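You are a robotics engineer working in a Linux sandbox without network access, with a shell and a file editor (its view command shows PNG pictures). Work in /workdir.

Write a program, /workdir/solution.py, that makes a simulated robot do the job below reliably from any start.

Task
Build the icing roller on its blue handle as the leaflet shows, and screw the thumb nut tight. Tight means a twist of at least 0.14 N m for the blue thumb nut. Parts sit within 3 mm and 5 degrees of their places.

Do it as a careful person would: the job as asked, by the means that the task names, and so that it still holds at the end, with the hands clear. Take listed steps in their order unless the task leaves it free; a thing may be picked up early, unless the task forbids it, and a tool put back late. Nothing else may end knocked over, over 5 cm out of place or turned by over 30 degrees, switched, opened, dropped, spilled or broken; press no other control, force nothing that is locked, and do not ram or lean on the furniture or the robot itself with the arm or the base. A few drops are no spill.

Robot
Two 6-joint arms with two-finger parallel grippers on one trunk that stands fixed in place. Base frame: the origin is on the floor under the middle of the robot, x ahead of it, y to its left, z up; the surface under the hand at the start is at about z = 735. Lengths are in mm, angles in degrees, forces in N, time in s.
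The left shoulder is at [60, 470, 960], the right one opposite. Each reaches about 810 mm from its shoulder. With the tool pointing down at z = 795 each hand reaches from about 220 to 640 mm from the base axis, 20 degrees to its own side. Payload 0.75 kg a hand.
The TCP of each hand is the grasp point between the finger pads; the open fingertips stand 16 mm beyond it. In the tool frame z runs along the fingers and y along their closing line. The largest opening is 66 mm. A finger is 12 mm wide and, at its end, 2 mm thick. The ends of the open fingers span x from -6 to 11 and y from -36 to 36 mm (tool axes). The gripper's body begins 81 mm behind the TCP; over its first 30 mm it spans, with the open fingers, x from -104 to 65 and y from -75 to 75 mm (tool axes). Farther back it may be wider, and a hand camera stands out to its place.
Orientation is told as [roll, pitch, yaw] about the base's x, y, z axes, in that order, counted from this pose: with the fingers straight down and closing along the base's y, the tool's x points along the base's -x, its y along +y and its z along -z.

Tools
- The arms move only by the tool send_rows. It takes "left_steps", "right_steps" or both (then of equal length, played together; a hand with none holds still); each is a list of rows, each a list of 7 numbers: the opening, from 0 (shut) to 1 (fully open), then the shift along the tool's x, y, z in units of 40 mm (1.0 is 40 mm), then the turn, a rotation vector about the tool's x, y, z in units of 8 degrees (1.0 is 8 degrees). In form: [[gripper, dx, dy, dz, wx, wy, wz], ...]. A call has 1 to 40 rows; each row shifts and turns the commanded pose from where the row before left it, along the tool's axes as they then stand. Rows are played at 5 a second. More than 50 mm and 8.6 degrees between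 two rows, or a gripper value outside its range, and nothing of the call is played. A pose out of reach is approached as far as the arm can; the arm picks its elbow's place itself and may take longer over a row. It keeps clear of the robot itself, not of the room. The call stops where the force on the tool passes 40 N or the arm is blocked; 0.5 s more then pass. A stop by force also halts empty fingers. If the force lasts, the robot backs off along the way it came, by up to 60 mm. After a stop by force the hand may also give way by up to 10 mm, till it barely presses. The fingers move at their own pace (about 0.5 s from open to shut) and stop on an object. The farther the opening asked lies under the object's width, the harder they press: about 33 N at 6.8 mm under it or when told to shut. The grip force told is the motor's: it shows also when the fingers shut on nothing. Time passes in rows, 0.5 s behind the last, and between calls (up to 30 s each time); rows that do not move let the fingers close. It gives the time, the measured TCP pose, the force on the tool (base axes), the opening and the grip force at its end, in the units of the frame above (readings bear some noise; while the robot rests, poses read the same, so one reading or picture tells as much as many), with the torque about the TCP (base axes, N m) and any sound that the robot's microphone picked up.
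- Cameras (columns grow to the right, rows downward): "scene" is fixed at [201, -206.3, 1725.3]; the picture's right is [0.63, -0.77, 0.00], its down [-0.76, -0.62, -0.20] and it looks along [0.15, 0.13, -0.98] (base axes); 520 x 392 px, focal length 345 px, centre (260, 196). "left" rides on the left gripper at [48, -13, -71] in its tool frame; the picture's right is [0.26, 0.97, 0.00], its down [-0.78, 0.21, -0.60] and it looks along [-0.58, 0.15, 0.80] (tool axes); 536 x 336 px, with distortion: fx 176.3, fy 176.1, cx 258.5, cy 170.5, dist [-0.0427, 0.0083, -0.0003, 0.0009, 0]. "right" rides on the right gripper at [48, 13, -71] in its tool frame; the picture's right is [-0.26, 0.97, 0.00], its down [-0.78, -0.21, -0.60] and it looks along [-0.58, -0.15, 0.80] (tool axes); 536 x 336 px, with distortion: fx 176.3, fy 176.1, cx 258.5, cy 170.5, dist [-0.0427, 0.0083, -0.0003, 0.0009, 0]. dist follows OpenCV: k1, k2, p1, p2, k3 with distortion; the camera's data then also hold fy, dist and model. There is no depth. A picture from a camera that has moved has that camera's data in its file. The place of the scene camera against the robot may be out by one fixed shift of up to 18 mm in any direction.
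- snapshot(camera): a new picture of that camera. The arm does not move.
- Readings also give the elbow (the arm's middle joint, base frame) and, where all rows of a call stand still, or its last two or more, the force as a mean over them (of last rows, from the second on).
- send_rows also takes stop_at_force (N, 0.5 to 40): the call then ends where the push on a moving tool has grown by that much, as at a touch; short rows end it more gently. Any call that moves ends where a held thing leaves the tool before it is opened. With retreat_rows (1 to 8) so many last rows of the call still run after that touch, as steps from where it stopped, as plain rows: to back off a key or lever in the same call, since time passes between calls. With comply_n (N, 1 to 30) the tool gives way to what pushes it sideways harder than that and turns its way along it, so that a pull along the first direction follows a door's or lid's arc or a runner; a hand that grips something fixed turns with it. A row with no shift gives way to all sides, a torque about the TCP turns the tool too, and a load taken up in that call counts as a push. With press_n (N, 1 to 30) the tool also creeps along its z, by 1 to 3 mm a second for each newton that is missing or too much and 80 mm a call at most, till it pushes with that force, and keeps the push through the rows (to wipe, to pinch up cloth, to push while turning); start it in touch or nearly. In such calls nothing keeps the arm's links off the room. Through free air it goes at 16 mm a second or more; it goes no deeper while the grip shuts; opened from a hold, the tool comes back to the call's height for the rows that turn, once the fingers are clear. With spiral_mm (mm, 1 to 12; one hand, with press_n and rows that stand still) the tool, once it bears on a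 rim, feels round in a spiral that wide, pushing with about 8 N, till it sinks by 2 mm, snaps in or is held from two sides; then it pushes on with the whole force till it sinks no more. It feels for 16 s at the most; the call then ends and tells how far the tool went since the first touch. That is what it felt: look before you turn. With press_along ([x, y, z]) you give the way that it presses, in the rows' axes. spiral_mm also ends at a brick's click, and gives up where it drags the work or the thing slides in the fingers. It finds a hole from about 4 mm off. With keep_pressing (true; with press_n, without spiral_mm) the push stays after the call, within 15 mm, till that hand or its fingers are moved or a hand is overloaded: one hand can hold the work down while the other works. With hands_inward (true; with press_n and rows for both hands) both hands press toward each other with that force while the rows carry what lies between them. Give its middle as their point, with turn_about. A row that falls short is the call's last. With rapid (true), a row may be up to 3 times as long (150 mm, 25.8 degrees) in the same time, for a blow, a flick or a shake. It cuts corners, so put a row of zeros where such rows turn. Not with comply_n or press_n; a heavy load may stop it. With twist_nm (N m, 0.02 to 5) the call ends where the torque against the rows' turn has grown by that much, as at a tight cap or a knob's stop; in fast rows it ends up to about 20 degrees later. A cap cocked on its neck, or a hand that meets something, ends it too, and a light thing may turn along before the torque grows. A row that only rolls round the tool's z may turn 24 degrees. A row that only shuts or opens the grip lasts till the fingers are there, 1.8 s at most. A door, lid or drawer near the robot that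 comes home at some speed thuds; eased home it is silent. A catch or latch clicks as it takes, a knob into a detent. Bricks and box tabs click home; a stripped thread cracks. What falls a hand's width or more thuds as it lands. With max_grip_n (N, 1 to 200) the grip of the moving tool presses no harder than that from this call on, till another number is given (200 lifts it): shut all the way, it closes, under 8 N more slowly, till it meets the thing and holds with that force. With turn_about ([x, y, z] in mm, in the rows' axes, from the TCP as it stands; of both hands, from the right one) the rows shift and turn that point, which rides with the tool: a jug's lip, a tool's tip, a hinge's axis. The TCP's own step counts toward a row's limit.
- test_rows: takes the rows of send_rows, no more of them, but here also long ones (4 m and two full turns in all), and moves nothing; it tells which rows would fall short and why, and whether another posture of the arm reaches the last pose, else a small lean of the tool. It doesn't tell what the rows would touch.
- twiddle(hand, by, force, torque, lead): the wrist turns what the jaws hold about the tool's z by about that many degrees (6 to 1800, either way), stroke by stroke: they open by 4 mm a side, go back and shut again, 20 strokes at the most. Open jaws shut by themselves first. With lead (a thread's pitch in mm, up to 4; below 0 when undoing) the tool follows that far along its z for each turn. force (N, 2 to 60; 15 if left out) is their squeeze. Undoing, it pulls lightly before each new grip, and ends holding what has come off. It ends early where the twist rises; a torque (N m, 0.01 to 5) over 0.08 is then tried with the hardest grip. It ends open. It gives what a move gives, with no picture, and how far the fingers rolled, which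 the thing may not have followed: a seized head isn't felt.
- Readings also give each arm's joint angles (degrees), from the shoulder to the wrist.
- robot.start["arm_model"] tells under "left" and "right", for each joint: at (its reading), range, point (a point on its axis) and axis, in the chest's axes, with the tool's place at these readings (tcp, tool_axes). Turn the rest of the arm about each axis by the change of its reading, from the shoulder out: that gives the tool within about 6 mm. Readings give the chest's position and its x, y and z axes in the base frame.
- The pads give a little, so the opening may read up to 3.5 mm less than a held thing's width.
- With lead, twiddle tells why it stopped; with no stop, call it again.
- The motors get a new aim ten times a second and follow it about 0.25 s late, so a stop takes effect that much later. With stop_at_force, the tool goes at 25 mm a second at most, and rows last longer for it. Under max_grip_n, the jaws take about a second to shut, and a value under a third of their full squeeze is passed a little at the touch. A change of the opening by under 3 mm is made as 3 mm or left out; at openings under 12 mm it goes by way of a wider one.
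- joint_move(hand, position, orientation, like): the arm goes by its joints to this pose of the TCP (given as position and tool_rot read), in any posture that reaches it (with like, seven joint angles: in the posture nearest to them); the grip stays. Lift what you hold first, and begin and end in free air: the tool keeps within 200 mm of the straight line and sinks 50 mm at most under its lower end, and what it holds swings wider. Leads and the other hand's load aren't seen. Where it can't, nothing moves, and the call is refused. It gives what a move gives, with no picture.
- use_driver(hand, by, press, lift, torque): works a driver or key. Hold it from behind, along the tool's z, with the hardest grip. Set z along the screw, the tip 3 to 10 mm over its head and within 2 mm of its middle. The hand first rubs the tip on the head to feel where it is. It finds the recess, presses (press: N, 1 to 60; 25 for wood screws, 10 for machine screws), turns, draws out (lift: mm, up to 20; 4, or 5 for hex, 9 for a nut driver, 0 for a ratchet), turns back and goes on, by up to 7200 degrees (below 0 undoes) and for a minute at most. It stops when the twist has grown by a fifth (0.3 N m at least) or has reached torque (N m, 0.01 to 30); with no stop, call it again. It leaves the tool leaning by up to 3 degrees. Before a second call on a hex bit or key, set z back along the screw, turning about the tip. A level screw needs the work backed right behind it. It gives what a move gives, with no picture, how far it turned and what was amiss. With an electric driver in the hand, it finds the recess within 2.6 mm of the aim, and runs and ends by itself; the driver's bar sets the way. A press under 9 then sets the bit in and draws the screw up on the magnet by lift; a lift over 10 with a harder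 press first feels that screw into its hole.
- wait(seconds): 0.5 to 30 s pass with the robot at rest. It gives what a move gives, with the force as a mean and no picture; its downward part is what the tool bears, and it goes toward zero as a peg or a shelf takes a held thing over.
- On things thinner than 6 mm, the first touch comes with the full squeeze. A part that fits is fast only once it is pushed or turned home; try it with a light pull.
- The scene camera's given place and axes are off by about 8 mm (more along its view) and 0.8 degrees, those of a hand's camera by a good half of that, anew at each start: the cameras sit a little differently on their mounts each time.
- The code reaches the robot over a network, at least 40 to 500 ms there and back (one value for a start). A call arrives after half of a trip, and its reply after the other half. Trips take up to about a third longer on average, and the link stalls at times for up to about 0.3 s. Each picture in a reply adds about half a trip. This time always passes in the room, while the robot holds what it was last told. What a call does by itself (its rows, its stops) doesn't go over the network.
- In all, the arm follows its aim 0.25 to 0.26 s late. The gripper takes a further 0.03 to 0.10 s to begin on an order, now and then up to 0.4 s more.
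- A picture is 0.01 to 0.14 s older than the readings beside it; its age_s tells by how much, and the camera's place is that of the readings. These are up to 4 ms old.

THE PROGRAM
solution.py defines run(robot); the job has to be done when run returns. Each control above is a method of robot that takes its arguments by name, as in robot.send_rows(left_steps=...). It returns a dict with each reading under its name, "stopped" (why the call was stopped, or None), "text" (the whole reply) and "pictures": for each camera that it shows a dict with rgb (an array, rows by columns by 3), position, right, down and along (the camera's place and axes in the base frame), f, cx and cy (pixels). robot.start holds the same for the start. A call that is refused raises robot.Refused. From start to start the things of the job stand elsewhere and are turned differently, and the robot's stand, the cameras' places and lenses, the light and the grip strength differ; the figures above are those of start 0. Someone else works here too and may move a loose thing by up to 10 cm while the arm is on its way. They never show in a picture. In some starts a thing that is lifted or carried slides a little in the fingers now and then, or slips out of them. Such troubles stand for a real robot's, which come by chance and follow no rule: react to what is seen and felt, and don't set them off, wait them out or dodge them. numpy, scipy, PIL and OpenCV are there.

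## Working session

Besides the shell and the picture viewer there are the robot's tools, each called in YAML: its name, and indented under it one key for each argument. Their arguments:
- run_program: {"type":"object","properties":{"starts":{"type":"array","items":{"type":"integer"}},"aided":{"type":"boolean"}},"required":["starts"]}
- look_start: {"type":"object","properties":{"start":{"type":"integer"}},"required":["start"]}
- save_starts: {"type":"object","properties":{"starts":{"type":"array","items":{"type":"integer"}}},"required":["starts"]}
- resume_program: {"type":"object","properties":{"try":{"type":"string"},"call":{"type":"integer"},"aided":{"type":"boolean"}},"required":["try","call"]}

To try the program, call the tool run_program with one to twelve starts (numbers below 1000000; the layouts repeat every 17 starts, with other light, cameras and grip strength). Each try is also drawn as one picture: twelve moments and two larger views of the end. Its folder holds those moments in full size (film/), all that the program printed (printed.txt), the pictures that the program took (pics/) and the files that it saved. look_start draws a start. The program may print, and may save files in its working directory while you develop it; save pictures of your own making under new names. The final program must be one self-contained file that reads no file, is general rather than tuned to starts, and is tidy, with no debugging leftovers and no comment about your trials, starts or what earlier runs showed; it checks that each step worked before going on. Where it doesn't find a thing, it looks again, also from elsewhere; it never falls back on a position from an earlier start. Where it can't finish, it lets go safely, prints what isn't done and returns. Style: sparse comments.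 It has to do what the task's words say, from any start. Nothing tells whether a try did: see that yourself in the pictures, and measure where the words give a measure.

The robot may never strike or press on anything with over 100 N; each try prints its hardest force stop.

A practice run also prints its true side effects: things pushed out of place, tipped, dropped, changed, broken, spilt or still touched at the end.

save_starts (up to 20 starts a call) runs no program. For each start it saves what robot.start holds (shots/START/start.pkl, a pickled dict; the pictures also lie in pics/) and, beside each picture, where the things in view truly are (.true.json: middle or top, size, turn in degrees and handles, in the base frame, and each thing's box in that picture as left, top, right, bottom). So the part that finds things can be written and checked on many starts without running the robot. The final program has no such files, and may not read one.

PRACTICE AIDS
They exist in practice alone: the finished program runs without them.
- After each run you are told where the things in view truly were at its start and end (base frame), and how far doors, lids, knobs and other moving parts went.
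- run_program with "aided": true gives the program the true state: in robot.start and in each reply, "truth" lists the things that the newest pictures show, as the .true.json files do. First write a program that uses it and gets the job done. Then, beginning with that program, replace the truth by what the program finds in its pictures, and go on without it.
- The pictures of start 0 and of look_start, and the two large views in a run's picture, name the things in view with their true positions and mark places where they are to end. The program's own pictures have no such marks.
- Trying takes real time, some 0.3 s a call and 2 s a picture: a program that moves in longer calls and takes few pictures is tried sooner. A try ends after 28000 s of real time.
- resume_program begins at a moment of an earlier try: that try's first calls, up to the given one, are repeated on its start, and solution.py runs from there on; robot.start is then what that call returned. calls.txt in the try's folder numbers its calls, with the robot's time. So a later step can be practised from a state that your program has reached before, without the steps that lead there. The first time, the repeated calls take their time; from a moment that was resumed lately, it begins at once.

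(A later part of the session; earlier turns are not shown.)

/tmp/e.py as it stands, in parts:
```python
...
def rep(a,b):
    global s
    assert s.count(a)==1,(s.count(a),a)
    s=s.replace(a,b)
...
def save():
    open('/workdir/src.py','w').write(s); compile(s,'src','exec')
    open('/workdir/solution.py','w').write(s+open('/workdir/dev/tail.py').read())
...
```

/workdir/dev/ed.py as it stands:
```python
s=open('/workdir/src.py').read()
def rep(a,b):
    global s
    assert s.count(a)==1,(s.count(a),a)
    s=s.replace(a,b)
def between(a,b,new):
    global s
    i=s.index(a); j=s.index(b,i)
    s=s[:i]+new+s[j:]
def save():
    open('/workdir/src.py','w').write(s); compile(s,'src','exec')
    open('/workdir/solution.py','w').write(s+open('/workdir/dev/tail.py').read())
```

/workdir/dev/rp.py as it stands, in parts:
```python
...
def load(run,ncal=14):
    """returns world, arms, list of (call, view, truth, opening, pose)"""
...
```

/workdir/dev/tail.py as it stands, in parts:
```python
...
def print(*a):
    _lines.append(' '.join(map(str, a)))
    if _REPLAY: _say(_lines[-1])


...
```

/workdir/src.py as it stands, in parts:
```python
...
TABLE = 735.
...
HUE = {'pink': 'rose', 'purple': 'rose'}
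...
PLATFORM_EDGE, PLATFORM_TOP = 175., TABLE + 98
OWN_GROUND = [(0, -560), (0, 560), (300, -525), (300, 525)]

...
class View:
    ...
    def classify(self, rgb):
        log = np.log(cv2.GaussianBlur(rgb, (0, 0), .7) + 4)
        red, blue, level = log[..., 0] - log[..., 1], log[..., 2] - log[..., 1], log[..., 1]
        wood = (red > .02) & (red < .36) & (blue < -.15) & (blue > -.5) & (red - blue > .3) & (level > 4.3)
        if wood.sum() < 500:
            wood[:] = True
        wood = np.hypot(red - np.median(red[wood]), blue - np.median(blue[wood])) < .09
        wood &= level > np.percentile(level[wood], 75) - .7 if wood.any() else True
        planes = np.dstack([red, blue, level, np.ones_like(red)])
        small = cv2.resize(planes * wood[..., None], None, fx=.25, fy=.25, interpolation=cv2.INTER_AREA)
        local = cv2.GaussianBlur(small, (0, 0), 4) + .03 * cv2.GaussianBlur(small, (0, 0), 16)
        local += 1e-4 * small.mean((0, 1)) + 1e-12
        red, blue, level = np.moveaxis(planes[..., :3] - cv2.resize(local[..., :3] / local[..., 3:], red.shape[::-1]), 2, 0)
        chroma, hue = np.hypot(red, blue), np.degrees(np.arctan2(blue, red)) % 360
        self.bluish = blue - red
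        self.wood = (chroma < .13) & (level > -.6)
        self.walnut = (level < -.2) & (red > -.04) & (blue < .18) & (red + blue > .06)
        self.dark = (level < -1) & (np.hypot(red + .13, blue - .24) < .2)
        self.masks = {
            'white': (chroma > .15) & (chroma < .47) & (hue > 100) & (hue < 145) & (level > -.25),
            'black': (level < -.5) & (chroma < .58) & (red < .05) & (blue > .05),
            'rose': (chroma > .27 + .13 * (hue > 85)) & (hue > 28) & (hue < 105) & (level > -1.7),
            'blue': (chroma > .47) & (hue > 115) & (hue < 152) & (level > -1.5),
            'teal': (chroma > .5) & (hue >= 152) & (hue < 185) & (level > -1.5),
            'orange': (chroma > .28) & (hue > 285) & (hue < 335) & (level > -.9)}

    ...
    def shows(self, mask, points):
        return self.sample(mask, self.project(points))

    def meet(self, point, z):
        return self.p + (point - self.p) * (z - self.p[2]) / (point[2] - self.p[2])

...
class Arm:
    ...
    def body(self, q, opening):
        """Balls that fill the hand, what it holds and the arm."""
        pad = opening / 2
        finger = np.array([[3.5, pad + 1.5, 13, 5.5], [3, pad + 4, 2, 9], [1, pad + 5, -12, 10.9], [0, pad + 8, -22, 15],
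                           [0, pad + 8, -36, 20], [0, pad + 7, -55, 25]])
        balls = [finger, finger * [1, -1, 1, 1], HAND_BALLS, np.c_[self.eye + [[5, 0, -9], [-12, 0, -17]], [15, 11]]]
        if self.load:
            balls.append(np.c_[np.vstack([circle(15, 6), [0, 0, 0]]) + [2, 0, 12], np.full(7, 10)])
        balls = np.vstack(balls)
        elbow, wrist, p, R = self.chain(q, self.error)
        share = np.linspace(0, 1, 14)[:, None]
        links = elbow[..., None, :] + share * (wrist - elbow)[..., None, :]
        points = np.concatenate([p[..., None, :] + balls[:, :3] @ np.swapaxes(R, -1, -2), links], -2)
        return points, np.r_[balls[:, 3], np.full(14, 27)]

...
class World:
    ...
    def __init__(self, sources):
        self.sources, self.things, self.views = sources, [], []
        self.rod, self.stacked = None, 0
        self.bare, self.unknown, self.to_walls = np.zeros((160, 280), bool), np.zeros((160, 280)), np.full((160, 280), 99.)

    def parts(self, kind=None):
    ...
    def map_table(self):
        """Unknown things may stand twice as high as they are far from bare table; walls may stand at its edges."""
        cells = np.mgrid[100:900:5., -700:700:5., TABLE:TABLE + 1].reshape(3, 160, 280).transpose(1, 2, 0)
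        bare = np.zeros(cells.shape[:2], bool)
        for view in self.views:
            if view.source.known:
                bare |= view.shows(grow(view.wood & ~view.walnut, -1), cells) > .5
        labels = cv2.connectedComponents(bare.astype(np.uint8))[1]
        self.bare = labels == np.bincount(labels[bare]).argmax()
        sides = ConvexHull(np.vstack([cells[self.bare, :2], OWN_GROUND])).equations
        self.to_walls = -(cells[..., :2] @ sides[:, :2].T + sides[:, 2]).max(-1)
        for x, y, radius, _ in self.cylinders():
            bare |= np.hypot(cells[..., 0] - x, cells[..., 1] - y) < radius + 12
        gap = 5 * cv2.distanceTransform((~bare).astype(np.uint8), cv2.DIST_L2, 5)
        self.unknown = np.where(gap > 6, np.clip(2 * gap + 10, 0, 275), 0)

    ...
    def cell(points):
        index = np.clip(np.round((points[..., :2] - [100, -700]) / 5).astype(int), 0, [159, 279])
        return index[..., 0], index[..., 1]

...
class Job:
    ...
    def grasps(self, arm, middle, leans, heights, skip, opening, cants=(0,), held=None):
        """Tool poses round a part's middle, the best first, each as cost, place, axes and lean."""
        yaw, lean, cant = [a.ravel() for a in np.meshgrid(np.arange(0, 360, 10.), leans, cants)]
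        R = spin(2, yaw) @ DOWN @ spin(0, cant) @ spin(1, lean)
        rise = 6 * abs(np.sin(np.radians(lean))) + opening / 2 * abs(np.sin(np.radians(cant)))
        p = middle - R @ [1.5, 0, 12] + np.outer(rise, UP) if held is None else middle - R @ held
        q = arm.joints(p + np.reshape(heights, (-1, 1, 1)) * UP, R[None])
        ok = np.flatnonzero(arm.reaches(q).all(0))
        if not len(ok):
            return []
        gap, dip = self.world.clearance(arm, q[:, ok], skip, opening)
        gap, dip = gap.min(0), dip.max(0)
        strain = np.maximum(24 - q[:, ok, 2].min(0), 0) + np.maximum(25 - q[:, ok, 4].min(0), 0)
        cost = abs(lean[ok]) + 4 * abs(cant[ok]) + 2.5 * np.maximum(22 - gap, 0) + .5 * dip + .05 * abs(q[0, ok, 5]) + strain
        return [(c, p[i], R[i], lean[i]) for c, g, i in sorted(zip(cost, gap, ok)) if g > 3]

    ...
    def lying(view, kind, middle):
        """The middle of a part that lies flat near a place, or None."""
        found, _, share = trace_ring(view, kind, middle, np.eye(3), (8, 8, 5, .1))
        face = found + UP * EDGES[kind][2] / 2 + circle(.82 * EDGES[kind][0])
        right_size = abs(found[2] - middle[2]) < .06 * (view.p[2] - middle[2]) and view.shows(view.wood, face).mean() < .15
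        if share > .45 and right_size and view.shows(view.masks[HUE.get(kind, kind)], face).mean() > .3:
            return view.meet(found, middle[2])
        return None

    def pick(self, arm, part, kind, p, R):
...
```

```bash
cd /workdir; cat dev/ed.py - > /tmp/e.py <<'E'
rep("""        red, blue, level = np.moveaxis(planes[..., :3] - cv2.resize(local[..., :3] / local[..., 3:], red.shape[::-1]), 2, 0)
""","""        table = cv2.resize(local[..., :3] / local[..., 3:], red.shape[::-1])
        red, blue, level = np.moveaxis(planes[..., :3] - table, 2, 0)
""")
rep("""        finger = np.array([[3.5, pad + 1.5, 13, 5.5], [3, pad + 4, 2, 9], [1, pad + 5, -12, 10.9], [0, pad + 8, -22, 15],
                           [0, pad + 8, -36, 20], [0, pad + 7, -55, 25]])
""","""        finger = np.array([[3.5, pad + 1.5, 13, 5.5], [3, pad + 4, 2, 9], [1, pad + 5, -12, 10.9],
                           [0, pad + 8, -22, 15], [0, pad + 8, -36, 20], [0, pad + 7, -55, 25]])
""")
rep("""        self.bare, self.unknown, self.to_walls = np.zeros((160, 280), bool), np.zeros((160, 280)), np.full((160, 280), 99.)
""","""        self.bare, self.unknown, self.to_walls = np.zeros(GRID, bool), np.zeros(GRID), np.full(GRID, 99.)
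""")
rep("""OWN_GROUND = [""","""# The map of the table: its count of 5 mm cells, and its first corner.
GRID, CORNER = (160, 280), (100, -700)
OWN_GROUND = [""")
rep("""        cells = np.mgrid[100:900:5., -700:700:5., TABLE:TABLE + 1].reshape(3, 160, 280).transpose(1, 2, 0)
        bare = np.zeros(cells.shape[:2], bool)
""","""        cells = np.dstack([*5. * np.indices(GRID), np.zeros(GRID)]) + [*CORNER, TABLE]
        bare = np.zeros(GRID, bool)
""")
rep("""        index = np.clip(np.round((points[..., :2] - [100, -700]) / 5).astype(int), 0, [159, 279])
""","""        index = np.clip(np.round((points[..., :2] - CORNER) / 5).astype(int), 0, np.array(GRID) - 1)
""")
rep("""        cost = abs(lean[ok]) + 4 * abs(cant[ok]) + 2.5 * np.maximum(22 - gap, 0) + .5 * dip + .05 * abs(q[0, ok, 5]) + strain
""","""        cost = abs(lean[ok]) + 4 * abs(cant[ok]) + .05 * abs(q[0, ok, 5]) + strain
        cost += 2.5 * np.maximum(22 - gap, 0) + .5 * dip
""")
rep("""        right_size = abs(found[2] - middle[2]) < .06 * (view.p[2] - middle[2]) and view.shows(view.wood, face).mean() < .15
        if share > .45 and right_size and view.shows(view.masks[HUE.get(kind, kind)], face).mean() > .3:
            return view.meet(found, middle[2])
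        return None
""","""        right_size = abs(found[2] - middle[2]) < .06 * (view.p[2] - middle[2])
        wood, colour = [view.shows(mask, face).mean() for mask in (view.wood, view.masks[HUE.get(kind, kind)])]
        return view.meet(found, middle[2]) if share > .45 and right_size and wood < .15 and colour > .3 else None
""")
save()
E
python /tmp/e.py; awk 'length>120{print FILENAME": "FNR": "length}' src.py; cat dev/replay.py; OMP_NUM_THREADS=1 timeout 500 python dev/replay.py 017_start17 - | tail -5
```

```text
# python dev/replay.py RUN [prog|-] [patch] : re-executes a program against the logged replies
import sys
run=sys.argv[1]; code=open(sys.argv[2] if len(sys.argv)>2 and sys.argv[2]!='-' else f'/workdir/runs/{run}/solution.py').read()
class R:
    class Refused(Exception): pass
G={'__name__':'sol'}; exec(compile(code,'sol','exec'),G); G['RESUME']=(run,10**6); G['_REPLAY']=True
if len(sys.argv)>3: exec(open(sys.argv[3]).read(),G)
G['run'](R())
 294 t 569 nut_height 944.2 tq -0.02 q6 -145
 301 t 594 nut_height 942.8 tq -0.01 q6 -145
 308 t 619 nut_height 942.0 tq -0.01 q6 -145
 316 t 636 nut_height 942.0 tq 0.07 q6 -8
The roller is built; the thumb nut bore 0.36 N m.
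```

```bash
cd /workdir; OMP_NUM_THREADS=1 timeout 500 python dev/replay.py 017_start17 solution.py | tail -14 | cut -c1-200; tail -c 300 solution.py
```

```text
 252 t 471 line_up (0, 0) held [ 1.1  0.3 12.2] lean -0.1 op 29.6 [-0.4 -0.2  4. ] true off [-1.  1.  4.]
 262 t 498 on_stack blue True
Traceback (most recent call last):
  File "sol", line 1380, in run
  File "sol", line 1276, in run
  File "sol", line 1258, in build
  File "sol", line 1245, in fasten
  File "sol", line 1189, in tighten
  File "sol", line 1348, in g
  File "sol", line 1172, in nut_height
  File "sol", line 831, in picture
  File "sol", line 1331, in call
AssertionError: ('replay differs', 263, 'snapshot', 'send_rows')

()
    try:
        _run(r)
    except Exception:
        print(_tb.format_exc()[-900:])
    if not _REPLAY:
        _pickle.dump(r.log, open('log.pkl', 'wb'))
        open('trace.txt', 'w').write('\n'.join(_lines) + '\n')
        _say(_lines[-1][-500:], '| cpu %.0f s' % (_time.process_time() - t))
```

run_program:
  starts: [57,58,59,60,61,62]
  aided: true

```text
start 57: the program ran to its end; ended at 636 s after 311 calls; force stops 0; side effects: none; picture: runs/019_start57/film.png
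truly, at the start (base frame, mm): white guide ring middle [351.0, -277.0, 743.0], turned -167.0 degrees; pink pearl ring middle [502.0, 29.0, 743.0], turned -127.0 degrees; black spacer middle [272.0, 90.0, 743.0], turned -119.0 degrees; teal zigzag ring middle [291.0, -391.0, 743.0], turned 30.0 degrees; black spacer middle [293.0, -57.0, 743.0], turned 2.0 degrees; purple wave ring middle [275.0, -253.0, 743.0], turned -3.0 degrees; white guide ring middle [485.0, -76.0, 743.0], turned 145.0 degrees; blue thumb nut middle [390.0, -348.0, 743.0], turned -131.0 degrees; roller handle middle [390.0, -150.0, 842.0], turned -90.0 degrees; orange ribbed ring middle [470.0, -270.0, 743.0], turned -90.0 degrees; nozzle cover middle [320.0, 207.0, 751.0], turned -90.0 degrees; nozzle cover middle [385.0, 207.0, 751.0], turned -90.0 degrees; nozzle cover middle [450.0, 207.0, 751.0], turned -90.0 degrees; yellow screw ring middle [370.0, 273.0, 743.0], turned -90.0 degrees; teal screw ring middle [300.0, 273.0, 743.0], turned -90.0 degrees; pink screw ring middle [440.0, 273.0, 743.0], turned -90.0 degrees
truly, at the end (base frame, mm): white guide ring middle [390.0, -150.0, 923.0], turned -143.0 degrees; pink pearl ring middle [390.0, -150.0, 844.0], turned -131.0 degrees; black spacer middle [390.0, -150.0, 860.0], turned -154.0 degrees; teal zigzag ring middle [390.0, -150.0, 876.0], turned 43.0 degrees; black spacer middle [390.0, -150.0, 892.0], turned -24.0 degrees; purple wave ring middle [390.0, -150.0, 907.0], turned 12.0 degrees; white guide ring middle [390.0, -150.0, 828.0], turned 91.0 degrees; blue thumb nut middle [390.0, -150.0, 942.0], turned 42.0 degrees; piping nozzle middle [320.0, 340.0, 752.0], turned -90.0 degrees; bottle caddy middle [390.0, 485.0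, 756.0], turned -90.0 degrees; piping nozzle middle [385.0, 340.0, 752.0], turned -90.0 degrees; teal screw ring middle [300.0, 273.0, 743.0], turned -90.0 degrees; yellow screw ring middle [370.0, 273.0, 743.0], turned -90.0 degrees; piping nozzle middle [450.0, 340.0, 752.0], turned -90.0 degrees; nozzle cover middle [320.0, 207.0, 751.0], turned -90.0 degrees; pink screw ring middle [440.0, 273.0, 743.0], turned -90.0 degrees
The roller is built; the thumb nut bore 0.34 N m. | cpu 53 s

start 58: the program ran to its end; ended at 686 s after 360 calls; force stops 0; side effects: none; picture: runs/019_start58/film.png
truly, at the start (base frame, mm): white guide ring middle [432.0, -62.0, 743.0], turned -69.0 degrees; pink pearl ring middle [495.0, 114.0, 743.0], turned -147.0 degrees; black spacer middle [346.0, 23.0, 743.0], turned 129.0 degrees; teal zigzag ring middle [563.0, -157.0, 743.0], turned 131.0 degrees; black spacer middle [314.0, 84.0, 743.0], turned 177.0 degrees; purple wave ring middle [548.0, 34.0, 743.0], turned -63.0 degrees; white guide ring middle [273.0, -155.0, 743.0], turned 5.0 degrees; blue thumb nut middle [362.0, -222.0, 743.0], turned -148.0 degrees; nozzle cover middle [370.0, 207.0, 751.0], turned -90.0 degrees; roller handle middle [440.0, -150.0, 842.0], turned -90.0 degrees; nozzle cover middle [435.0, 207.0, 751.0], turned -90.0 degrees; teal screw ring middle [350.0, 273.0, 743.0], turned -90.0 degrees; nozzle cover middle [500.0, 207.0, 751.0], turned -90.0 degrees; yellow screw ring middle [420.0, 273.0, 743.0], turned -90.0 degrees; piping nozzle middle [370.0, 340.0, 752.0], turned -90.0 degrees; pink screw ring middle [490.0, 273.0, 743.0], turned -90.0 degrees
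truly, at the end (base frame, mm): white guide ring middle [440.0, -150.0, 828.0], turned -113.0 degrees; pink pearl ring middle [440.0, -150.0, 844.0], turned 160.0 degrees; black spacer middle [440.0, -150.0, 892.0], turned 103.0 degrees; teal zigzag ring middle [440.0, -150.0, 876.0], turned 139.0 degrees; black spacer middle [440.0, -150.0, 860.0], turned 144.0 degrees; purple wave ring middle [440.0, -150.0, 907.0], turned -107.0 degrees; white guide ring middle [440.0, -150.0, 923.0], turned -8.0 degrees; blue thumb nut middle [440.0, -150.0, 942.0], turned -144.0 degrees; piping nozzle middle [370.0, 340.0, 752.0], turned -90.0 degrees; bottle caddy middle [440.0, 485.0, 756.0], turned -90.0 degrees; piping nozzle middle [435.0, 340.0, 752.0], turned -90.0 degrees; teal screw ring middle [350.0, 273.0, 743.0], turned -90.0 degrees; yellow screw ring middle [420.0, 273.0, 743.0], turned -90.0 degrees; nozzle cover middle [370.0, 207.0, 751.0], turned -90.0 degrees; piping nozzle middle [500.0, 340.0, 752.0], turned -90.0 degrees; nozzle cover middle [435.0, 207.0, 751.0], turned -90.0 degrees
The roller is built; the thumb nut bore 0.30 N m. | cpu 61 s

start 59: the program ran to its end; ended at 664 s after 294 calls; force stops 0; side effects: none; picture: runs/019_start59/film.png
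truly, at the start (base frame, mm): white guide ring middle [271.0, 107.0, 743.0], turned -21.0 degrees; pink pearl ring middle [211.0, 227.0, 743.0], turned -37.0 degrees; black spacer middle [547.0, 50.0, 743.0], turned -149.0 degrees; teal zigzag ring middle [484.0, -37.0, 743.0], turned 42.0 degrees; black spacer middle [296.0, 408.0, 743.0], turned 148.0 degrees; purple wave ring middle [465.0, 82.0, 743.0], turned -146.0 degrees; white guide ring middle [297.0, 278.0, 743.0], turned -81.0 degrees; blue thumb nut middle [432.0, 324.0, 743.0], turned -137.0 degrees; nozzle cover middle [207.0, 500.0, 751.0], turned -45.0 degrees; roller handle middle [417.0, 205.0, 842.0], turned -45.0 degrees; roller leaflet middle [663.0, 303.0, 868.0], turned -45.0 degrees
truly, at the end (base frame, mm): white guide ring middle [418.0, 205.0, 828.0], turned -2.0 degrees; pink pearl ring middle [417.0, 205.0, 844.0], turned 99.0 degrees; teal zigzag ring middle [418.0, 205.0, 876.0], turned 47.0 degrees; white guide ring middle [417.0, 205.0, 923.0], turned -153.0 degrees; blue thumb nut middle [417.0, 205.0, 942.0], turned 19.0 degrees; nozzle cover middle [207.0, 500.0, 751.0], turned -45.0 degrees; roller handle middle [417.0, 205.0, 842.0], turned -47.0 degrees
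The roller is built; the thumb nut bore 0.31 N m. | cpu 58 s

start 60: the program ran to its end; ended at 648 s after 288 calls; force stops 0; side effects: none; picture: runs/019_start60/film.png
truly, at the start (base frame, mm): white guide ring middle [388.0, -338.0, 743.0], turned -169.0 degrees; pink pearl ring middle [234.0, -228.0, 743.0], turned 41.0 degrees; black spacer middle [418.0, -265.0, 743.0], turned -59.0 degrees; teal zigzag ring middle [245.0, -340.0, 743.0], turned 128.0 degrees; black spacer middle [354.0, -45.0, 743.0], turned 58.0 degrees; purple wave ring middle [331.0, 44.0, 743.0], turned 154.0 degrees; white guide ring middle [230.0, 27.0, 743.0], turned -114.0 degrees; blue thumb nut middle [325.0, -275.0, 743.0], turned -15.0 degrees; roller handle middle [390.0, -200.0, 842.0], turned -90.0 degrees; nozzle cover middle [320.0, 157.0, 751.0], turned -90.0 degrees; nozzle cover middle [385.0, 157.0, 751.0], turned -90.0 degrees; nozzle cover middle [450.0, 157.0, 751.0], turned -90.0 degrees; teal screw ring middle [300.0, 223.0, 743.0], turned -90.0 degrees; yellow screw ring middle [370.0, 223.0, 743.0], turned -90.0 degrees; orange ribbed ring middle [470.0, -320.0, 743.0], turned -90.0 degrees; piping nozzle middle [320.0, 290.0, 752.0], turned -90.0 degrees
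truly, at the end (base frame, mm): white guide ring middle [390.0, -200.0, 923.0], turned -156.0 degrees; pink pearl ring middle [390.0, -200.0, 844.0], turned -96.0 degrees; teal zigzag ring middle [390.0, -200.0, 876.0], turned -180.0 degrees; black spacer middle [390.0, -200.0, 860.0], turned 41.0 degrees; purple wave ring middle [390.0, -200.0, 907.0], turned 126.0 degrees; white guide ring middle [390.0, -200.0, 828.0], turned 109.0 degrees; blue thumb nut middle [390.0, -200.0, 942.0], turned -53.0 degrees; bottle caddy middle [390.0, 435.0, 756.0], turned -90.0 degrees; pink icing bottle middle [300.0, 605.0, 786.0], turned -95.0 degrees; piping nozzle middle [320.0, 290.0, 752.0], turned -90.0 degrees; piping nozzle middle [385.0, 290.0, 752.0], turned -90.0 degrees; roller handle middle [390.0, -200.0, 842.0], turned -93.0 degrees; teal screw ring middle [300.0, 223.0, 743.0], turned -90.0 degrees; piping nozzle middle [450.0, 290.0, 752.0], turned -90.0 degrees; orange ribbed ring middle [470.0, -320.0, 743.0], turned -90.0 degrees; yellow screw ring middle [370.0, 223.0, 743.0], turned -90.0 degrees
The roller is built; the thumb nut bore 0.35 N m. | cpu 59 s

start 61: the program ran to its end; ended at 643 s after 331 calls; force stops 0; side effects: none; picture: runs/019_start61/film.png
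truly, at the start (base frame, mm): white guide ring middle [445.0, -447.0, 743.0], turned -21.0 degrees; pink pearl ring middle [547.0, -72.0, 743.0], turned 10.0 degrees; black spacer middle [338.0, -22.0, 743.0], turned 76.0 degrees; teal zigzag ring middle [614.0, -374.0, 743.0], turned 152.0 degrees; black spacer middle [407.0, -106.0, 743.0], turned -96.0 degrees; purple wave ring middle [363.0, -366.0, 743.0], turned -5.0 degrees; white guide ring middle [369.0, 88.0, 743.0], turned 52.0 degrees; blue thumb nut middle [530.0, -210.0, 743.0], turned -139.0 degrees; roller handle middle [490.0, -150.0, 842.0], turned -90.0 degrees; nozzle cover middle [420.0, 207.0, 751.0], turned -90.0 degrees; nozzle cover middle [485.0, 207.0, 751.0], turned -90.0 degrees; orange ribbed ring middle [570.0, -270.0, 743.0], turned -90.0 degrees; yellow screw ring middle [470.0, 273.0, 743.0], turned -90.0 degrees; nozzle cover middle [550.0, 207.0, 751.0], turned -90.0 degrees
truly, at the end (base frame, mm): white guide ring middle [490.0, -150.0, 923.0], turned 4.0 degrees; pink pearl ring middle [490.0, -150.0, 844.0], turned 5.0 degrees; black spacer middle [490.0, -150.0, 892.0], turned 61.0 degrees; teal zigzag ring middle [490.0, -150.0, 876.0], turned 177.0 degrees; black spacer middle [490.0, -150.0, 860.0], turned 140.0 degrees; purple wave ring middle [490.0, -150.0, 907.0], turned 11.0 degrees; white guide ring middle [490.0, -150.0, 828.0], turned 17.0 degrees; blue thumb nut middle [490.0, -150.0, 942.0], turned 123.0 degrees; piping nozzle middle [420.0, 340.0, 752.0], turned -90.0 degrees; teal screw ring middle [400.0, 273.0, 743.0], turned -90.0 degrees; piping nozzle middle [485.0, 340.0, 752.0], turned -90.0 degrees; bottle caddy middle [490.0, 485.0, 756.0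], turned -90.0 degrees; yellow screw ring middle [470.0, 273.0, 743.0], turned -90.0 degrees; nozzle cover middle [420.0, 207.0, 751.0], turned -90.0 degrees; piping nozzle middle [550.0, 340.0, 752.0], turned -90.0 degrees; nozzle cover middle [485.0, 207.0, 751.0], turned -90.0 degrees
The roller is built; the thumb nut bore 0.33 N m. | cpu 53 s

start 62: the program ran to its end; ended at 712 s after 324 calls; force stops 0; side effects: none; picture: runs/019_start62/film.png
truly, at the start (base frame, mm): white guide ring middle [497.0, -277.0, 743.0], turned -144.0 degrees; pink pearl ring middle [627.0, -185.0, 743.0], turned 68.0 degrees; black spacer middle [373.0, -163.0, 743.0], turned -127.0 degrees; teal zigzag ring middle [470.0, -380.0, 743.0], turned -122.0 degrees; black spacer middle [520.0, -28.0, 743.0], turned -18.0 degrees; purple wave ring middle [338.0, -102.0, 743.0], turned -16.0 degrees; white guide ring middle [426.0, 48.0, 743.0], turned -121.0 degrees; blue thumb nut middle [457.0, -66.0, 743.0], turned 26.0 degrees; nozzle cover middle [420.0, 207.0, 751.0], turned -90.0 degrees; roller handle middle [490.0, -150.0, 842.0], turned -90.0 degrees; nozzle cover middle [485.0, 207.0, 751.0], turned -90.0 degrees; teal screw ring middle [400.0, 273.0, 743.0], turned -90.0 degrees; yellow screw ring middle [470.0, 273.0, 743.0], turned -90.0 degrees; nozzle cover middle [550.0, 207.0, 751.0], turned -90.0 degrees; piping nozzle middle [420.0, 340.0, 752.0], turned -90.0 degrees; pink screw ring middle [540.0, 273.0, 743.0], turned -90.0 degrees
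truly, at the end (base frame, mm): white guide ring middle [490.0, -149.0, 923.0], turned -128.0 degrees; pink pearl ring middle [490.0, -149.0, 844.0], turned 68.0 degrees; black spacer middle [490.0, -149.0, 892.0], turned -79.0 degrees; teal zigzag ring middle [490.0, -149.0, 876.0], turned -101.0 degrees; black spacer middle [490.0, -150.0, 860.0], turned -20.0 degrees; purple wave ring middle [490.0, -149.0, 907.0], turned -30.0 degrees; white guide ring middle [490.0, -149.0, 828.0], turned -130.0 degrees; blue thumb nut middle [490.0, -150.0, 942.0], turned 115.0 degrees; piping nozzle middle [420.0, 340.0, 752.0], turned -90.0 degrees; teal screw ring middle [400.0, 273.0, 743.0], turned -90.0 degrees; bottle caddy middle [490.0, 485.0, 756.0], turned -90.0 degrees; piping nozzle middle [485.0, 340.0, 752.0], turned -90.0 degrees; pink icing bottle middle [400.0, 655.0, 786.0], turned -95.0 degrees; yellow screw ring middle [470.0, 273.0, 743.0], turned -90.0 degrees; nozzle cover middle [420.0, 207.0, 751.0], turned -90.0 degrees; piping nozzle middle [550.0, 340.0, 752.0], turned -90.0 degrees
The roller is built; the thumb nut bore 0.36 N m. | cpu 49 s
```

```bash
cd /workdir; cat dev/odd.sh; sh dev/odd.sh 019
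```

```text
for d in runs/$1_start*; do echo "== $d"; grep -v "on_stack.*True\|nut_height\|pick.*True\|roller is built" $d/trace.txt | awk '/line_up \(0, 0\)/ && !/None/ {n++; next} {print} END {print "  line_ups", n}' | cut -c1-170; done
== runs/019_start57
  31 t  83 find_rod right [ 393.9 -145.6  819.5] res [1.  0.9 0.4 0.6] parts whi8 whi10 bla8 bla3 pur8 pin7 blu6 tea4 tea0 ora5
  line_ups 8
== runs/019_start58
  31 t  82 find_rod right [ 444.  -150.6  819.5] res [1.2 0.7 0.4 0.7] parts whi9 whi10 bla7 bla6 pin6 pur5 blu8 tea9 ora6 tea0
  77 t 165 put_down [300. -40. 743.]
 228 t 411 put_down [320. -20. 743.]
  line_ups 8
== runs/019_start59
  31 t  87 find_rod left [418.9 206.3 819.5] res [0.9 0.5 1.2 0.1] parts whi9 whi7 bla5 bla4 pur6 pin6 blu6 tea6 ora9 whi0
  33 t  96 pick white left [299.3 279. ] False 
  line_ups 8
== runs/019_start60
  31 t  93 find_rod right [ 388.4 -200.2  819.5] res [0.9 0.2 1.  0.4] parts whi7 whi7 bla6 pin5 pur7 blu9 tea5 tea1 ora6 pin1
  line_ups 8
== runs/019_start61
  31 t  83 find_rod right [ 490.7 -153.1  819.5] res [0.9 1.6 1.  0.3] parts whi8 whi7 bla8 bla11 pur5 pin8 tea1 tea6 ora7 blu3
 156 t 295 pick black right [338.6 -24.9] False 
  line_ups 8
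== runs/019_start62
  31 t  86 find_rod right [ 490.7 -145.1  819.5] res [1.1 0.5 0.4 0.6] parts whi6 whi8 bla8 bla6 pur9 pin6 blu11 tea6 ora7
  line_ups 10
```

```bash
cd /workdir; python - <<'E'
import pickle,glob,numpy as np
for d in sorted(glob.glob('runs/01[6-9]_start*')):
    try: L=pickle.load(open(d+'/log.pkl','rb'))
    except Exception: continue
    idx=[i for i,(n,k,r) in enumerate(L) if k and 'twist_nm' in k]
    if not idx: continue
    h='left' if 'left_steps' in L[idx[-1]][1] else 'right'
    free=[L[i][2][h+'_wrist_torque'][2] for i in idx if not L[i][2]['stopped']]
    i=idx[-1]; seq=[]
    while True:
        n,k,r=L[i]; seq.append('%.2f@%.1f'%(r[h+'_wrist_torque'][2],r[h+'_joint angles'][-1]))
        if r[h+'_opening']>36: break
        i+=1
    print(d[5:], 'free %.2f..%.2f'%(min(free),max(free)), ' '.join(seq), '|', (L[idx[-1]][2]['stopped'] or '')[:100] if d.endswith('62') else '')
E
```

```text
016_start14 free 0.02..0.30 -0.10@22.0 0.05@22.0 0.19@22.8 0.41@23.2 0.05@24.4 | 
016_start15 free 0.04..0.13 -0.02@-14.7 0.08@-14.3 0.16@-13.9 0.31@-13.1 0.03@-13.3 | 
016_start16 free 0.04..0.10 -0.03@-2.7 0.04@-2.6 0.24@-2.1 0.24@-1.1 0.30@-0.3 0.00@0.9 | 
016_start22 free 0.04..0.11 -0.02@60.1 0.04@60.8 0.06@61.6 0.11@62.5 0.36@62.7 0.02@62.6 | 
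016_start25 free 0.03..0.10 0.02@10.3 0.21@10.1 0.39@9.9 0.00@8.5 | 
017_start13 free 0.04..0.11 -0.02@-14.3 0.09@-14.2 0.29@-13.7 0.00@-13.8 | 
017_start17 free 0.00..0.08 -0.07@-11.0 0.06@-10.7 0.16@-10.1 0.36@-9.6 0.07@-8.3 | 
017_start18 free 0.04..0.08 -0.02@-6.1 0.02@-5.3 0.10@-4.7 0.25@-4.3 0.29@-3.4 0.01@-2.2 | 
017_start19 free -0.01..0.11 -0.07@60.0 -0.01@60.2 0.03@61.0 0.25@61.7 0.34@61.8 0.01@63.2 | 
017_start20 free 0.03..0.30 0.02@10.9 0.04@11.7 0.07@12.3 0.30@12.8 -0.01@12.5 | 
017_start21 free 0.03..0.13 -0.05@-3.7 0.04@-4.2 0.18@-4.5 0.29@-5.3 0.00@-5.1 | 
018_start26 free 0.05..0.10 0.00@-70.4 0.01@-69.5 0.06@-68.6 0.16@-68.3 0.44@-68.0 0.00@-66.6 | 
018_start27 free 0.03..0.09 0.08@1.0 0.20@1.1 0.46@1.5 0.01@2.8 | 
018_start28 free 0.02..0.07 -0.09@-11.8 0.08@-11.5 0.14@-11.0 0.25@-10.6 0.30@-9.5 0.01@-9.6 | 
018_start29 free 0.03..0.12 -0.02@-7.5 0.10@-7.3 0.28@-6.7 0.30@-5.8 -0.03@-6.0 | 
019_start57 free 0.05..0.10 -0.11@-4.4 0.08@-4.3 0.21@-3.8 0.34@-3.0 0.04@-2.3 | 
019_start58 free 0.06..0.11 -0.02@-1.3 0.03@-0.6 0.09@0.3 0.13@1.1 0.28@1.5 0.30@2.3 0.06@3.6 | 
019_start59 free 0.05..0.09 -0.09@19.8 0.04@19.1 0.18@18.9 0.31@18.0 0.06@17.2 | 
019_start60 free 0.01..0.22 0.05@21.1 -0.01@21.8 0.08@22.6 0.16@23.0 0.35@23.3 0.00@23.1 | 
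019_start61 free 0.02..0.09 -0.02@-21.0 0.10@-20.2 0.19@-19.8 0.33@-19.5 0.02@-18.1 | 
019_start62 free 0.03..0.10 -0.10@-11.2 0.12@-10.6 0.18@-10.3 0.36@-9.6 -0.07@-9.7 | stopped in row 35 (right hand): the torque grew by the amount asked; the commanded pose is now the m
```

run_program:
  starts: [63,64,65,66,67,68]
  aided: true

```text
start 63: the program ran to its end; ended at 550 s after 294 calls; force stops 0; side effects: none; picture: runs/020_start63/film.png
truly, at the start (base frame, mm): white guide ring middle [336.0, -401.0, 743.0], turned -141.0 degrees; pink pearl ring middle [229.0, -18.0, 743.0], turned 8.0 degrees; black spacer middle [423.0, -75.0, 743.0], turned 139.0 degrees; teal zigzag ring middle [458.0, -373.0, 743.0], turned -79.0 degrees; black spacer middle [314.0, -143.0, 743.0], turned 26.0 degrees; purple wave ring middle [382.0, -240.0, 743.0], turned 45.0 degrees; white guide ring middle [461.0, 22.0, 743.0], turned 145.0 degrees; blue thumb nut middle [302.0, -17.0, 743.0], turned -29.0 degrees; roller handle middle [390.0, -150.0, 842.0], turned -90.0 degrees; nozzle cover middle [385.0, 207.0, 751.0], turned -90.0 degrees; nozzle cover middle [320.0, 207.0, 751.0], turned -90.0 degrees; nozzle cover middle [450.0, 207.0, 751.0], turned -90.0 degrees; yellow screw ring middle [370.0, 273.0, 743.0], turned -90.0 degrees; teal screw ring middle [300.0, 273.0, 743.0], turned -90.0 degrees; pink screw ring middle [440.0, 273.0, 743.0], turned -90.0 degrees; roller leaflet middle [691.0, -65.0, 868.0], turned -91.0 degrees
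truly, at the end (base frame, mm): white guide ring middle [390.0, -150.0, 923.0], turned -117.0 degrees; pink pearl ring middle [390.0, -150.0, 844.0], turned -128.0 degrees; black spacer middle [390.0, -150.0, 892.0], turned 126.0 degrees; teal zigzag ring middle [390.0, -150.0, 876.0], turned -54.0 degrees; black spacer middle [390.0, -150.0, 860.0], turned 62.0 degrees; purple wave ring middle [390.0, -150.0, 907.0], turned -160.0 degrees; white guide ring middle [390.0, -150.0, 828.0], turned 130.0 degrees; blue thumb nut middle [390.0, -150.0, 942.0], turned 105.0 degrees; piping nozzle middle [320.0, 340.0, 752.0], turned -90.0 degrees; piping nozzle middle [385.0, 340.0, 752.0], turned -90.0 degrees; teal screw ring middle [300.0, 273.0, 743.0], turned -90.0 degrees; yellow screw ring middle [370.0, 273.0, 743.0], turned -90.0 degrees; nozzle cover middle [320.0, 207.0, 751.0], turned -90.0 degrees; pink screw ring middle [440.0, 273.0, 743.0], turned -90.0 degrees; nozzle cover middle [385.0, 207.0, 751.0], turned -90.0 degrees; roller handle middle [390.0, -150.0, 842.0], turned -92.0 degrees
The roller is built; the thumb nut bore 0.33 N m. | cpu 47 s

start 64: the program ran to its end; ended at 667 s after 326 calls; force stops 0; side effects: none; picture: runs/020_start64/film.png
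truly, at the start (base frame, mm): white guide ring middle [359.0, -20.0, 743.0], turned -89.0 degrees; pink pearl ring middle [623.0, -104.0, 743.0], turned 32.0 degrees; black spacer middle [378.0, -327.0, 743.0], turned -122.0 degrees; teal zigzag ring middle [461.0, -27.0, 743.0], turned 147.0 degrees; black spacer middle [471.0, 158.0, 743.0], turned -3.0 degrees; purple wave ring middle [411.0, -197.0, 743.0], turned -20.0 degrees; white guide ring middle [341.0, 85.0, 743.0], turned 140.0 degrees; blue thumb nut middle [332.0, -100.0, 743.0], turned -119.0 degrees; roller handle middle [490.0, -150.0, 842.0], turned -90.0 degrees; nozzle cover middle [420.0, 207.0, 751.0], turned -90.0 degrees; nozzle cover middle [485.0, 207.0, 751.0], turned -90.0 degrees; teal screw ring middle [400.0, 273.0, 743.0], turned -90.0 degrees; yellow screw ring middle [470.0, 273.0, 743.0], turned -90.0 degrees; nozzle cover middle [550.0, 207.0, 751.0], turned -90.0 degrees; piping nozzle middle [420.0, 340.0, 752.0], turned -90.0 degrees
truly, at the end (base frame, mm): white guide ring middle [490.0, -150.0, 828.0], turned -116.0 degrees; pink pearl ring middle [490.0, -150.0, 844.0], turned -8.0 degrees; teal zigzag ring middle [490.0, -150.0, 876.0], turned 130.0 degrees; black spacer middle [490.0, -150.0, 892.0], turned -40.0 degrees; purple wave ring middle [490.0, -150.0, 907.0], turned -128.0 degrees; white guide ring middle [490.0, -150.0, 923.0], turned 109.0 degrees; blue thumb nut middle [490.0, -150.0, 942.0], turned 5.0 degrees; piping nozzle middle [420.0, 340.0, 752.0], turned -90.0 degrees; teal screw ring middle [400.0, 273.0, 743.0], turned -90.0 degrees; bottle caddy middle [490.0, 485.0, 756.0], turned -90.0 degrees; pink icing bottle middle [400.0, 655.0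, 786.0], turned -95.0 degrees; piping nozzle middle [485.0, 340.0, 752.0], turned -90.0 degrees; yellow screw ring middle [470.0, 273.0, 743.0], turned -90.0 degrees; nozzle cover middle [420.0, 207.0, 751.0], turned -90.0 degrees; piping nozzle middle [550.0, 340.0, 752.0], turned -90.0 degrees; nozzle cover middle [485.0, 207.0, 751.0], turned -90.0 degrees
The roller is built; the thumb nut bore 0.49 N m. | cpu 53 s

start 65: the program ran to its end; ended at 558 s after 298 calls; force stops 0; side effects: none; picture: runs/020_start65/film.png
truly, at the start (base frame, mm): white guide ring middle [308.0, -435.0, 743.0], turned 24.0 degrees; pink pearl ring middle [374.0, -243.0, 743.0], turned -139.0 degrees; black spacer middle [453.0, -76.0, 743.0], turned -134.0 degrees; teal zigzag ring middle [342.0, -47.0, 743.0], turned -18.0 degrees; black spacer middle [296.0, 113.0, 743.0], turned -138.0 degrees; purple wave ring middle [231.0, -156.0, 743.0], turned 52.0 degrees; white guide ring middle [259.0, 38.0, 743.0], turned -26.0 degrees; blue thumb nut middle [259.0, -305.0, 743.0], turned 6.0 degrees; roller handle middle [390.0, -150.0, 842.0], turned -90.0 degrees; nozzle cover middle [385.0, 207.0, 751.0], turned -90.0 degrees; nozzle cover middle [320.0, 207.0, 751.0], turned -90.0 degrees; orange ribbed ring middle [470.0, -270.0, 743.0], turned -90.0 degrees; nozzle cover middle [450.0, 207.0, 751.0], turned -90.0 degrees; roller leaflet middle [633.0, -249.0, 868.0], turned -85.0 degrees; yellow screw ring middle [370.0, 273.0, 743.0], turned -90.0 degrees; teal screw ring middle [300.0, 273.0, 743.0], turned -90.0 degrees
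truly, at the end (base frame, mm): white guide ring middle [389.0, -150.0, 923.0], turned 61.0 degrees; pink pearl ring middle [390.0, -150.0, 844.0], turned 27.0 degrees; black spacer middle [389.0, -150.0, 892.0], turned -108.0 degrees; teal zigzag ring middle [390.0, -150.0, 876.0], turned -41.0 degrees; black spacer middle [389.0, -150.0, 860.0], turned -162.0 degrees; purple wave ring middle [390.0, -150.0, 907.0], turned -71.0 degrees; white guide ring middle [389.0, -150.0, 828.0], turned 51.0 degrees; blue thumb nut middle [390.0, -150.0, 942.0], turned -143.0 degrees; piping nozzle middle [320.0, 340.0, 752.0], turned -90.0 degrees; bottle caddy middle [390.0, 485.0, 756.0], turned -90.0 degrees; piping nozzle middle [385.0, 340.0, 752.0], turned -90.0 degrees; teal screw ring middle [300.0, 273.0, 743.0], turned -90.0 degrees; yellow screw ring middle [370.0, 273.0, 743.0], turned -90.0 degrees; piping nozzle middle [450.0, 340.0, 752.0], turned -90.0 degrees; nozzle cover middle [320.0, 207.0, 751.0], turned -90.0 degrees; pink screw ring middle [440.0, 273.0, 743.0], turned -90.0 degrees
The roller is built; the thumb nut bore 0.36 N m. | cpu 45 s

start 66: the program ran to its end; ended at 589 s after 312 calls; force stops 0; side effects: none; picture: runs/020_start66/film.png
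truly, at the start (base frame, mm): white guide ring middle [389.0, -467.0, 743.0], turned 81.0 degrees; pink pearl ring middle [564.0, -269.0, 743.0], turned 168.0 degrees; black spacer middle [334.0, -23.0, 743.0], turned 176.0 degrees; teal zigzag ring middle [546.0, -194.0, 743.0], turned -72.0 degrees; black spacer middle [360.0, 56.0, 743.0], turned -131.0 degrees; purple wave ring middle [282.0, -119.0, 743.0], turned -164.0 degrees; white guide ring middle [528.0, 128.0, 743.0], turned -165.0 degrees; blue thumb nut middle [298.0, -186.0, 743.0], turned -134.0 degrees; roller handle middle [390.0, -150.0, 842.0], turned -90.0 degrees; orange ribbed ring middle [470.0, -270.0, 743.0], turned -90.0 degrees; nozzle cover middle [320.0, 207.0, 751.0], turned -90.0 degrees; nozzle cover middle [385.0, 207.0, 751.0], turned -90.0 degrees; nozzle cover middle [450.0, 207.0, 751.0], turned -90.0 degrees; yellow screw ring middle [370.0, 273.0, 743.0], turned -90.0 degrees; teal screw ring middle [300.0, 273.0, 743.0], turned -90.0 degrees; pink screw ring middle [440.0, 273.0, 743.0], turned -90.0 degrees
truly, at the end (base frame, mm): white guide ring middle [390.0, -150.0, 828.0], turned 116.0 degrees; pink pearl ring middle [390.0, -150.0, 844.0], turned 152.0 degrees; black spacer middle [390.0, -150.0, 892.0], turned 148.0 degrees; teal zigzag ring middle [390.0, -150.0, 876.0], turned -68.0 degrees; black spacer middle [390.0, -150.0, 860.0], turned -146.0 degrees; purple wave ring middle [390.0, -150.0, 907.0], turned 112.0 degrees; white guide ring middle [390.0, -150.0, 923.0], turned 132.0 degrees; blue thumb nut middle [390.0, -150.0, 942.0], turned -112.0 degrees; piping nozzle middle [320.0, 340.0, 752.0], turned -90.0 degrees; bottle caddy middle [390.0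, 485.0, 756.0], turned -90.0 degrees; piping nozzle middle [385.0, 340.0, 752.0], turned -90.0 degrees; teal screw ring middle [300.0, 273.0, 743.0], turned -90.0 degrees; yellow screw ring middle [370.0, 273.0, 743.0], turned -90.0 degrees; piping nozzle middle [450.0, 340.0, 752.0], turned -90.0 degrees; pink icing bottle middle [300.0, 655.0, 786.0], turned -95.0 degrees; nozzle cover middle [320.0, 207.0, 751.0], turned -90.0 degrees
The roller is built; the thumb nut bore 0.32 N m. | cpu 45 s

start 67: the program ran to its end; ended at 639 s after 320 calls; force stops 0; side effects: none; picture: runs/020_start67/film.png
truly, at the start (base frame, mm): white guide ring middle [360.0, -251.0, 743.0], turned 106.0 degrees; pink pearl ring middle [552.0, 66.0, 743.0], turned 163.0 degrees; black spacer middle [474.0, -371.0, 743.0], turned -13.0 degrees; teal zigzag ring middle [541.0, -355.0, 743.0], turned 11.0 degrees; black spacer middle [441.0, -2.0, 743.0], turned 94.0 degrees; purple wave ring middle [375.0, 61.0, 743.0], turned -7.0 degrees; white guide ring middle [360.0, -91.0, 743.0], turned 145.0 degrees; blue thumb nut middle [460.0, -267.0, 743.0], turned -163.0 degrees; roller handle middle [440.0, -150.0, 842.0], turned -90.0 degrees; nozzle cover middle [370.0, 207.0, 751.0], turned -90.0 degrees; teal screw ring middle [350.0, 273.0, 743.0], turned -90.0 degrees; nozzle cover middle [500.0, 207.0, 751.0], turned -90.0 degrees; yellow screw ring middle [420.0, 273.0, 743.0], turned -90.0 degrees; orange ribbed ring middle [520.0, -270.0, 743.0], turned -90.0 degrees; pink screw ring middle [490.0, 273.0, 743.0], turned -90.0 degrees; piping nozzle middle [370.0, 340.0, 752.0], turned -90.0 degrees
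truly, at the end (base frame, mm): white guide ring middle [440.0, -150.0, 923.0], turned 131.0 degrees; pink pearl ring middle [440.0, -150.0, 844.0], turned 118.0 degrees; black spacer middle [440.0, -150.0, 892.0], turned 11.0 degrees; teal zigzag ring middle [440.0, -150.0, 876.0], turned 57.0 degrees; purple wave ring middle [440.0, -150.0, 907.0], turned -32.0 degrees; white guide ring middle [440.0, -150.0, 828.0], turned 60.0 degrees; blue thumb nut middle [440.0, -150.0, 942.0], turned 40.0 degrees; teal screw ring middle [350.0, 273.0, 743.0], turned -90.0 degrees; yellow screw ring middle [420.0, 273.0, 743.0], turned -90.0 degrees; nozzle cover middle [370.0, 207.0, 751.0], turned -90.0 degrees; nozzle cover middle [435.0, 207.0, 751.0], turned -90.0 degrees; pink screw ring middle [490.0, 273.0, 743.0], turned -90.0 degrees; roller handle middle [440.0, -150.0, 842.0], turned -93.0 degrees; orange ribbed ring middle [520.0, -270.0, 743.0], turned -90.0 degrees; nozzle cover middle [500.0, 207.0, 751.0], turned -90.0 degrees
The roller is built; the thumb nut bore 0.30 N m. | cpu 48 s

start 68: the program ran to its end; ended at 643 s after 318 calls; force stops 0; side effects: none; picture: runs/020_start68/film.png
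truly, at the start (base frame, mm): white guide ring middle [562.0, -77.0, 743.0], turned -29.0 degrees; pink pearl ring middle [332.0, -242.0, 743.0], turned -49.0 degrees; black spacer middle [340.0, -383.0, 743.0], turned 58.0 degrees; teal zigzag ring middle [439.0, -303.0, 743.0], turned 49.0 degrees; black spacer middle [570.0, 122.0, 743.0], turned -139.0 degrees; purple wave ring middle [376.0, 8.0, 743.0], turned -108.0 degrees; white guide ring middle [468.0, 41.0, 743.0], turned 110.0 degrees; blue thumb nut middle [347.0, -127.0, 743.0], turned -16.0 degrees; roller handle middle [440.0, -150.0, 842.0], turned -90.0 degrees; orange ribbed ring middle [520.0, -270.0, 743.0], turned -90.0 degrees; nozzle cover middle [370.0, 207.0, 751.0], turned -90.0 degrees; nozzle cover middle [435.0, 207.0, 751.0], turned -90.0 degrees; teal screw ring middle [350.0, 273.0, 743.0], turned -90.0 degrees; yellow screw ring middle [420.0, 273.0, 743.0], turned -90.0 degrees; nozzle cover middle [500.0, 207.0, 751.0], turned -90.0 degrees; piping nozzle middle [370.0, 340.0, 752.0], turned -90.0 degrees
truly, at the end (base frame, mm): white guide ring middle [440.0, -150.0, 828.0], turned -71.0 degrees; pink pearl ring middle [440.0, -150.0, 844.0], turned -73.0 degrees; teal zigzag ring middle [440.0, -150.0, 876.0], turned 65.0 degrees; black spacer middle [440.0, -150.0, 892.0], turned 155.0 degrees; purple wave ring middle [440.0, -150.0, 907.0], turned -133.0 degrees; white guide ring middle [440.0, -150.0, 923.0], turned 95.0 degrees; blue thumb nut middle [440.0, -150.0, 942.0], turned 37.0 degrees; piping nozzle middle [370.0, 340.0, 752.0], turned -90.0 degrees; bottle caddy middle [440.0, 485.0, 756.0], turned -90.0 degrees; piping nozzle middle [435.0, 340.0,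 752.0], turned -90.0 degrees; teal screw ring middle [350.0, 273.0, 743.0], turned -90.0 degrees; yellow screw ring middle [420.0, 273.0, 743.0], turned -90.0 degrees; nozzle cover middle [370.0, 207.0, 751.0], turned -90.0 degrees; piping nozzle middle [500.0, 340.0, 752.0], turned -90.0 degrees; nozzle cover middle [435.0, 207.0, 751.0], turned -90.0 degrees; pink screw ring middle [490.0, 273.0, 743.0], turned -90.0 degrees
The roller is built; the thumb nut bore 0.35 N m. | cpu 47 s
```

```bash
cd /workdir; sh dev/odd.sh 020; grep -h "line_up" runs/019*/trace.txt runs/020*/trace.txt | python -c "
import sys,re,numpy as np
H=[];T=[]
for l in sys.stdin:
    m=re.findall(r'\[([^\]]*)\]',l)
    if len(m)>=3:
        H.append([float(x) for x in m[0].split()]);T.append([float(x) for x in m[2].split()])
H=np.array(H);T=np.array(T);print(len(T),np.percentile(H,[0,5,50,95,100],axis=0).T,np.percentile(np.hypot(T[:,0],T[:,1]),[50,90,99,100]))"
```

```text
== runs/020_start63
  31 t  74 find_rod right [ 390.4 -148.8  819.5] res [1.  1.1 0.5 0.6] parts whi9 whi6 bla7 pin0 pin7 pur8 blu7 tea7 bla9 ora7 tea0
  line_ups 8
== runs/020_start64
  31 t  78 find_rod right [ 490.4 -147.1  819.5] res [0.7 0.8 0.6 1.1] parts whi9 whi8 bla5 bla7 pur9 pin8 blu9 tea9 tea1 ora8
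  33 t  86 pick white right [340.5  87.3] False 
 103 t 209 put_down [380.   0. 743.]
  line_ups 9
== runs/020_start65
  31 t  75 find_rod right [ 386.5 -143.3  819.5] res [1.  0.8 0.6 1. ] parts whi8 whi5 bla6 bla9 pur6 pin9 blu5 tea10 ora7 whi1 pin0 tea1 whi0
  line_ups 8
== runs/020_start66
  31 t  72 find_rod right [ 390.6 -151.   819.5] res [0.4 0.7 0.5 0.9] parts whi6 whi4 bla9 bla10 pur10 pin8 blu10 tea8 tea0 ora6
  45 t 103 put_down [280.  60. 743.]
  line_ups 8
== runs/020_start67
  31 t  78 find_rod right [ 439.1 -149.4  819.5] res [0.8 0.2 1.1 0.6] parts whi7 whi7 bla8 bla4 pur7 pin4 blu9 tea5 ora3 whi1
  73 t 158 put_down [300.   0. 743.]
  line_ups 8
== runs/020_start68
  31 t  75 find_rod right [ 439.1 -151.5  819.5] res [1.1 0.7 0.6 0.3] parts whi8 whi10 bla3 bla4 pur8 pin8 blu11 tea0 tea7 ora7
 100 t 208 put_down [280.  60. 743.]
  line_ups 8
99 [[-1.    0.09  1.3   2.4   2.9 ]
 [-0.4  -0.2   0.1   0.3   0.4 ]
 [ 9.5  10.59 12.4  14.71 17.4 ]] [1.         1.41421356 2.23606798 2.23606798]
```

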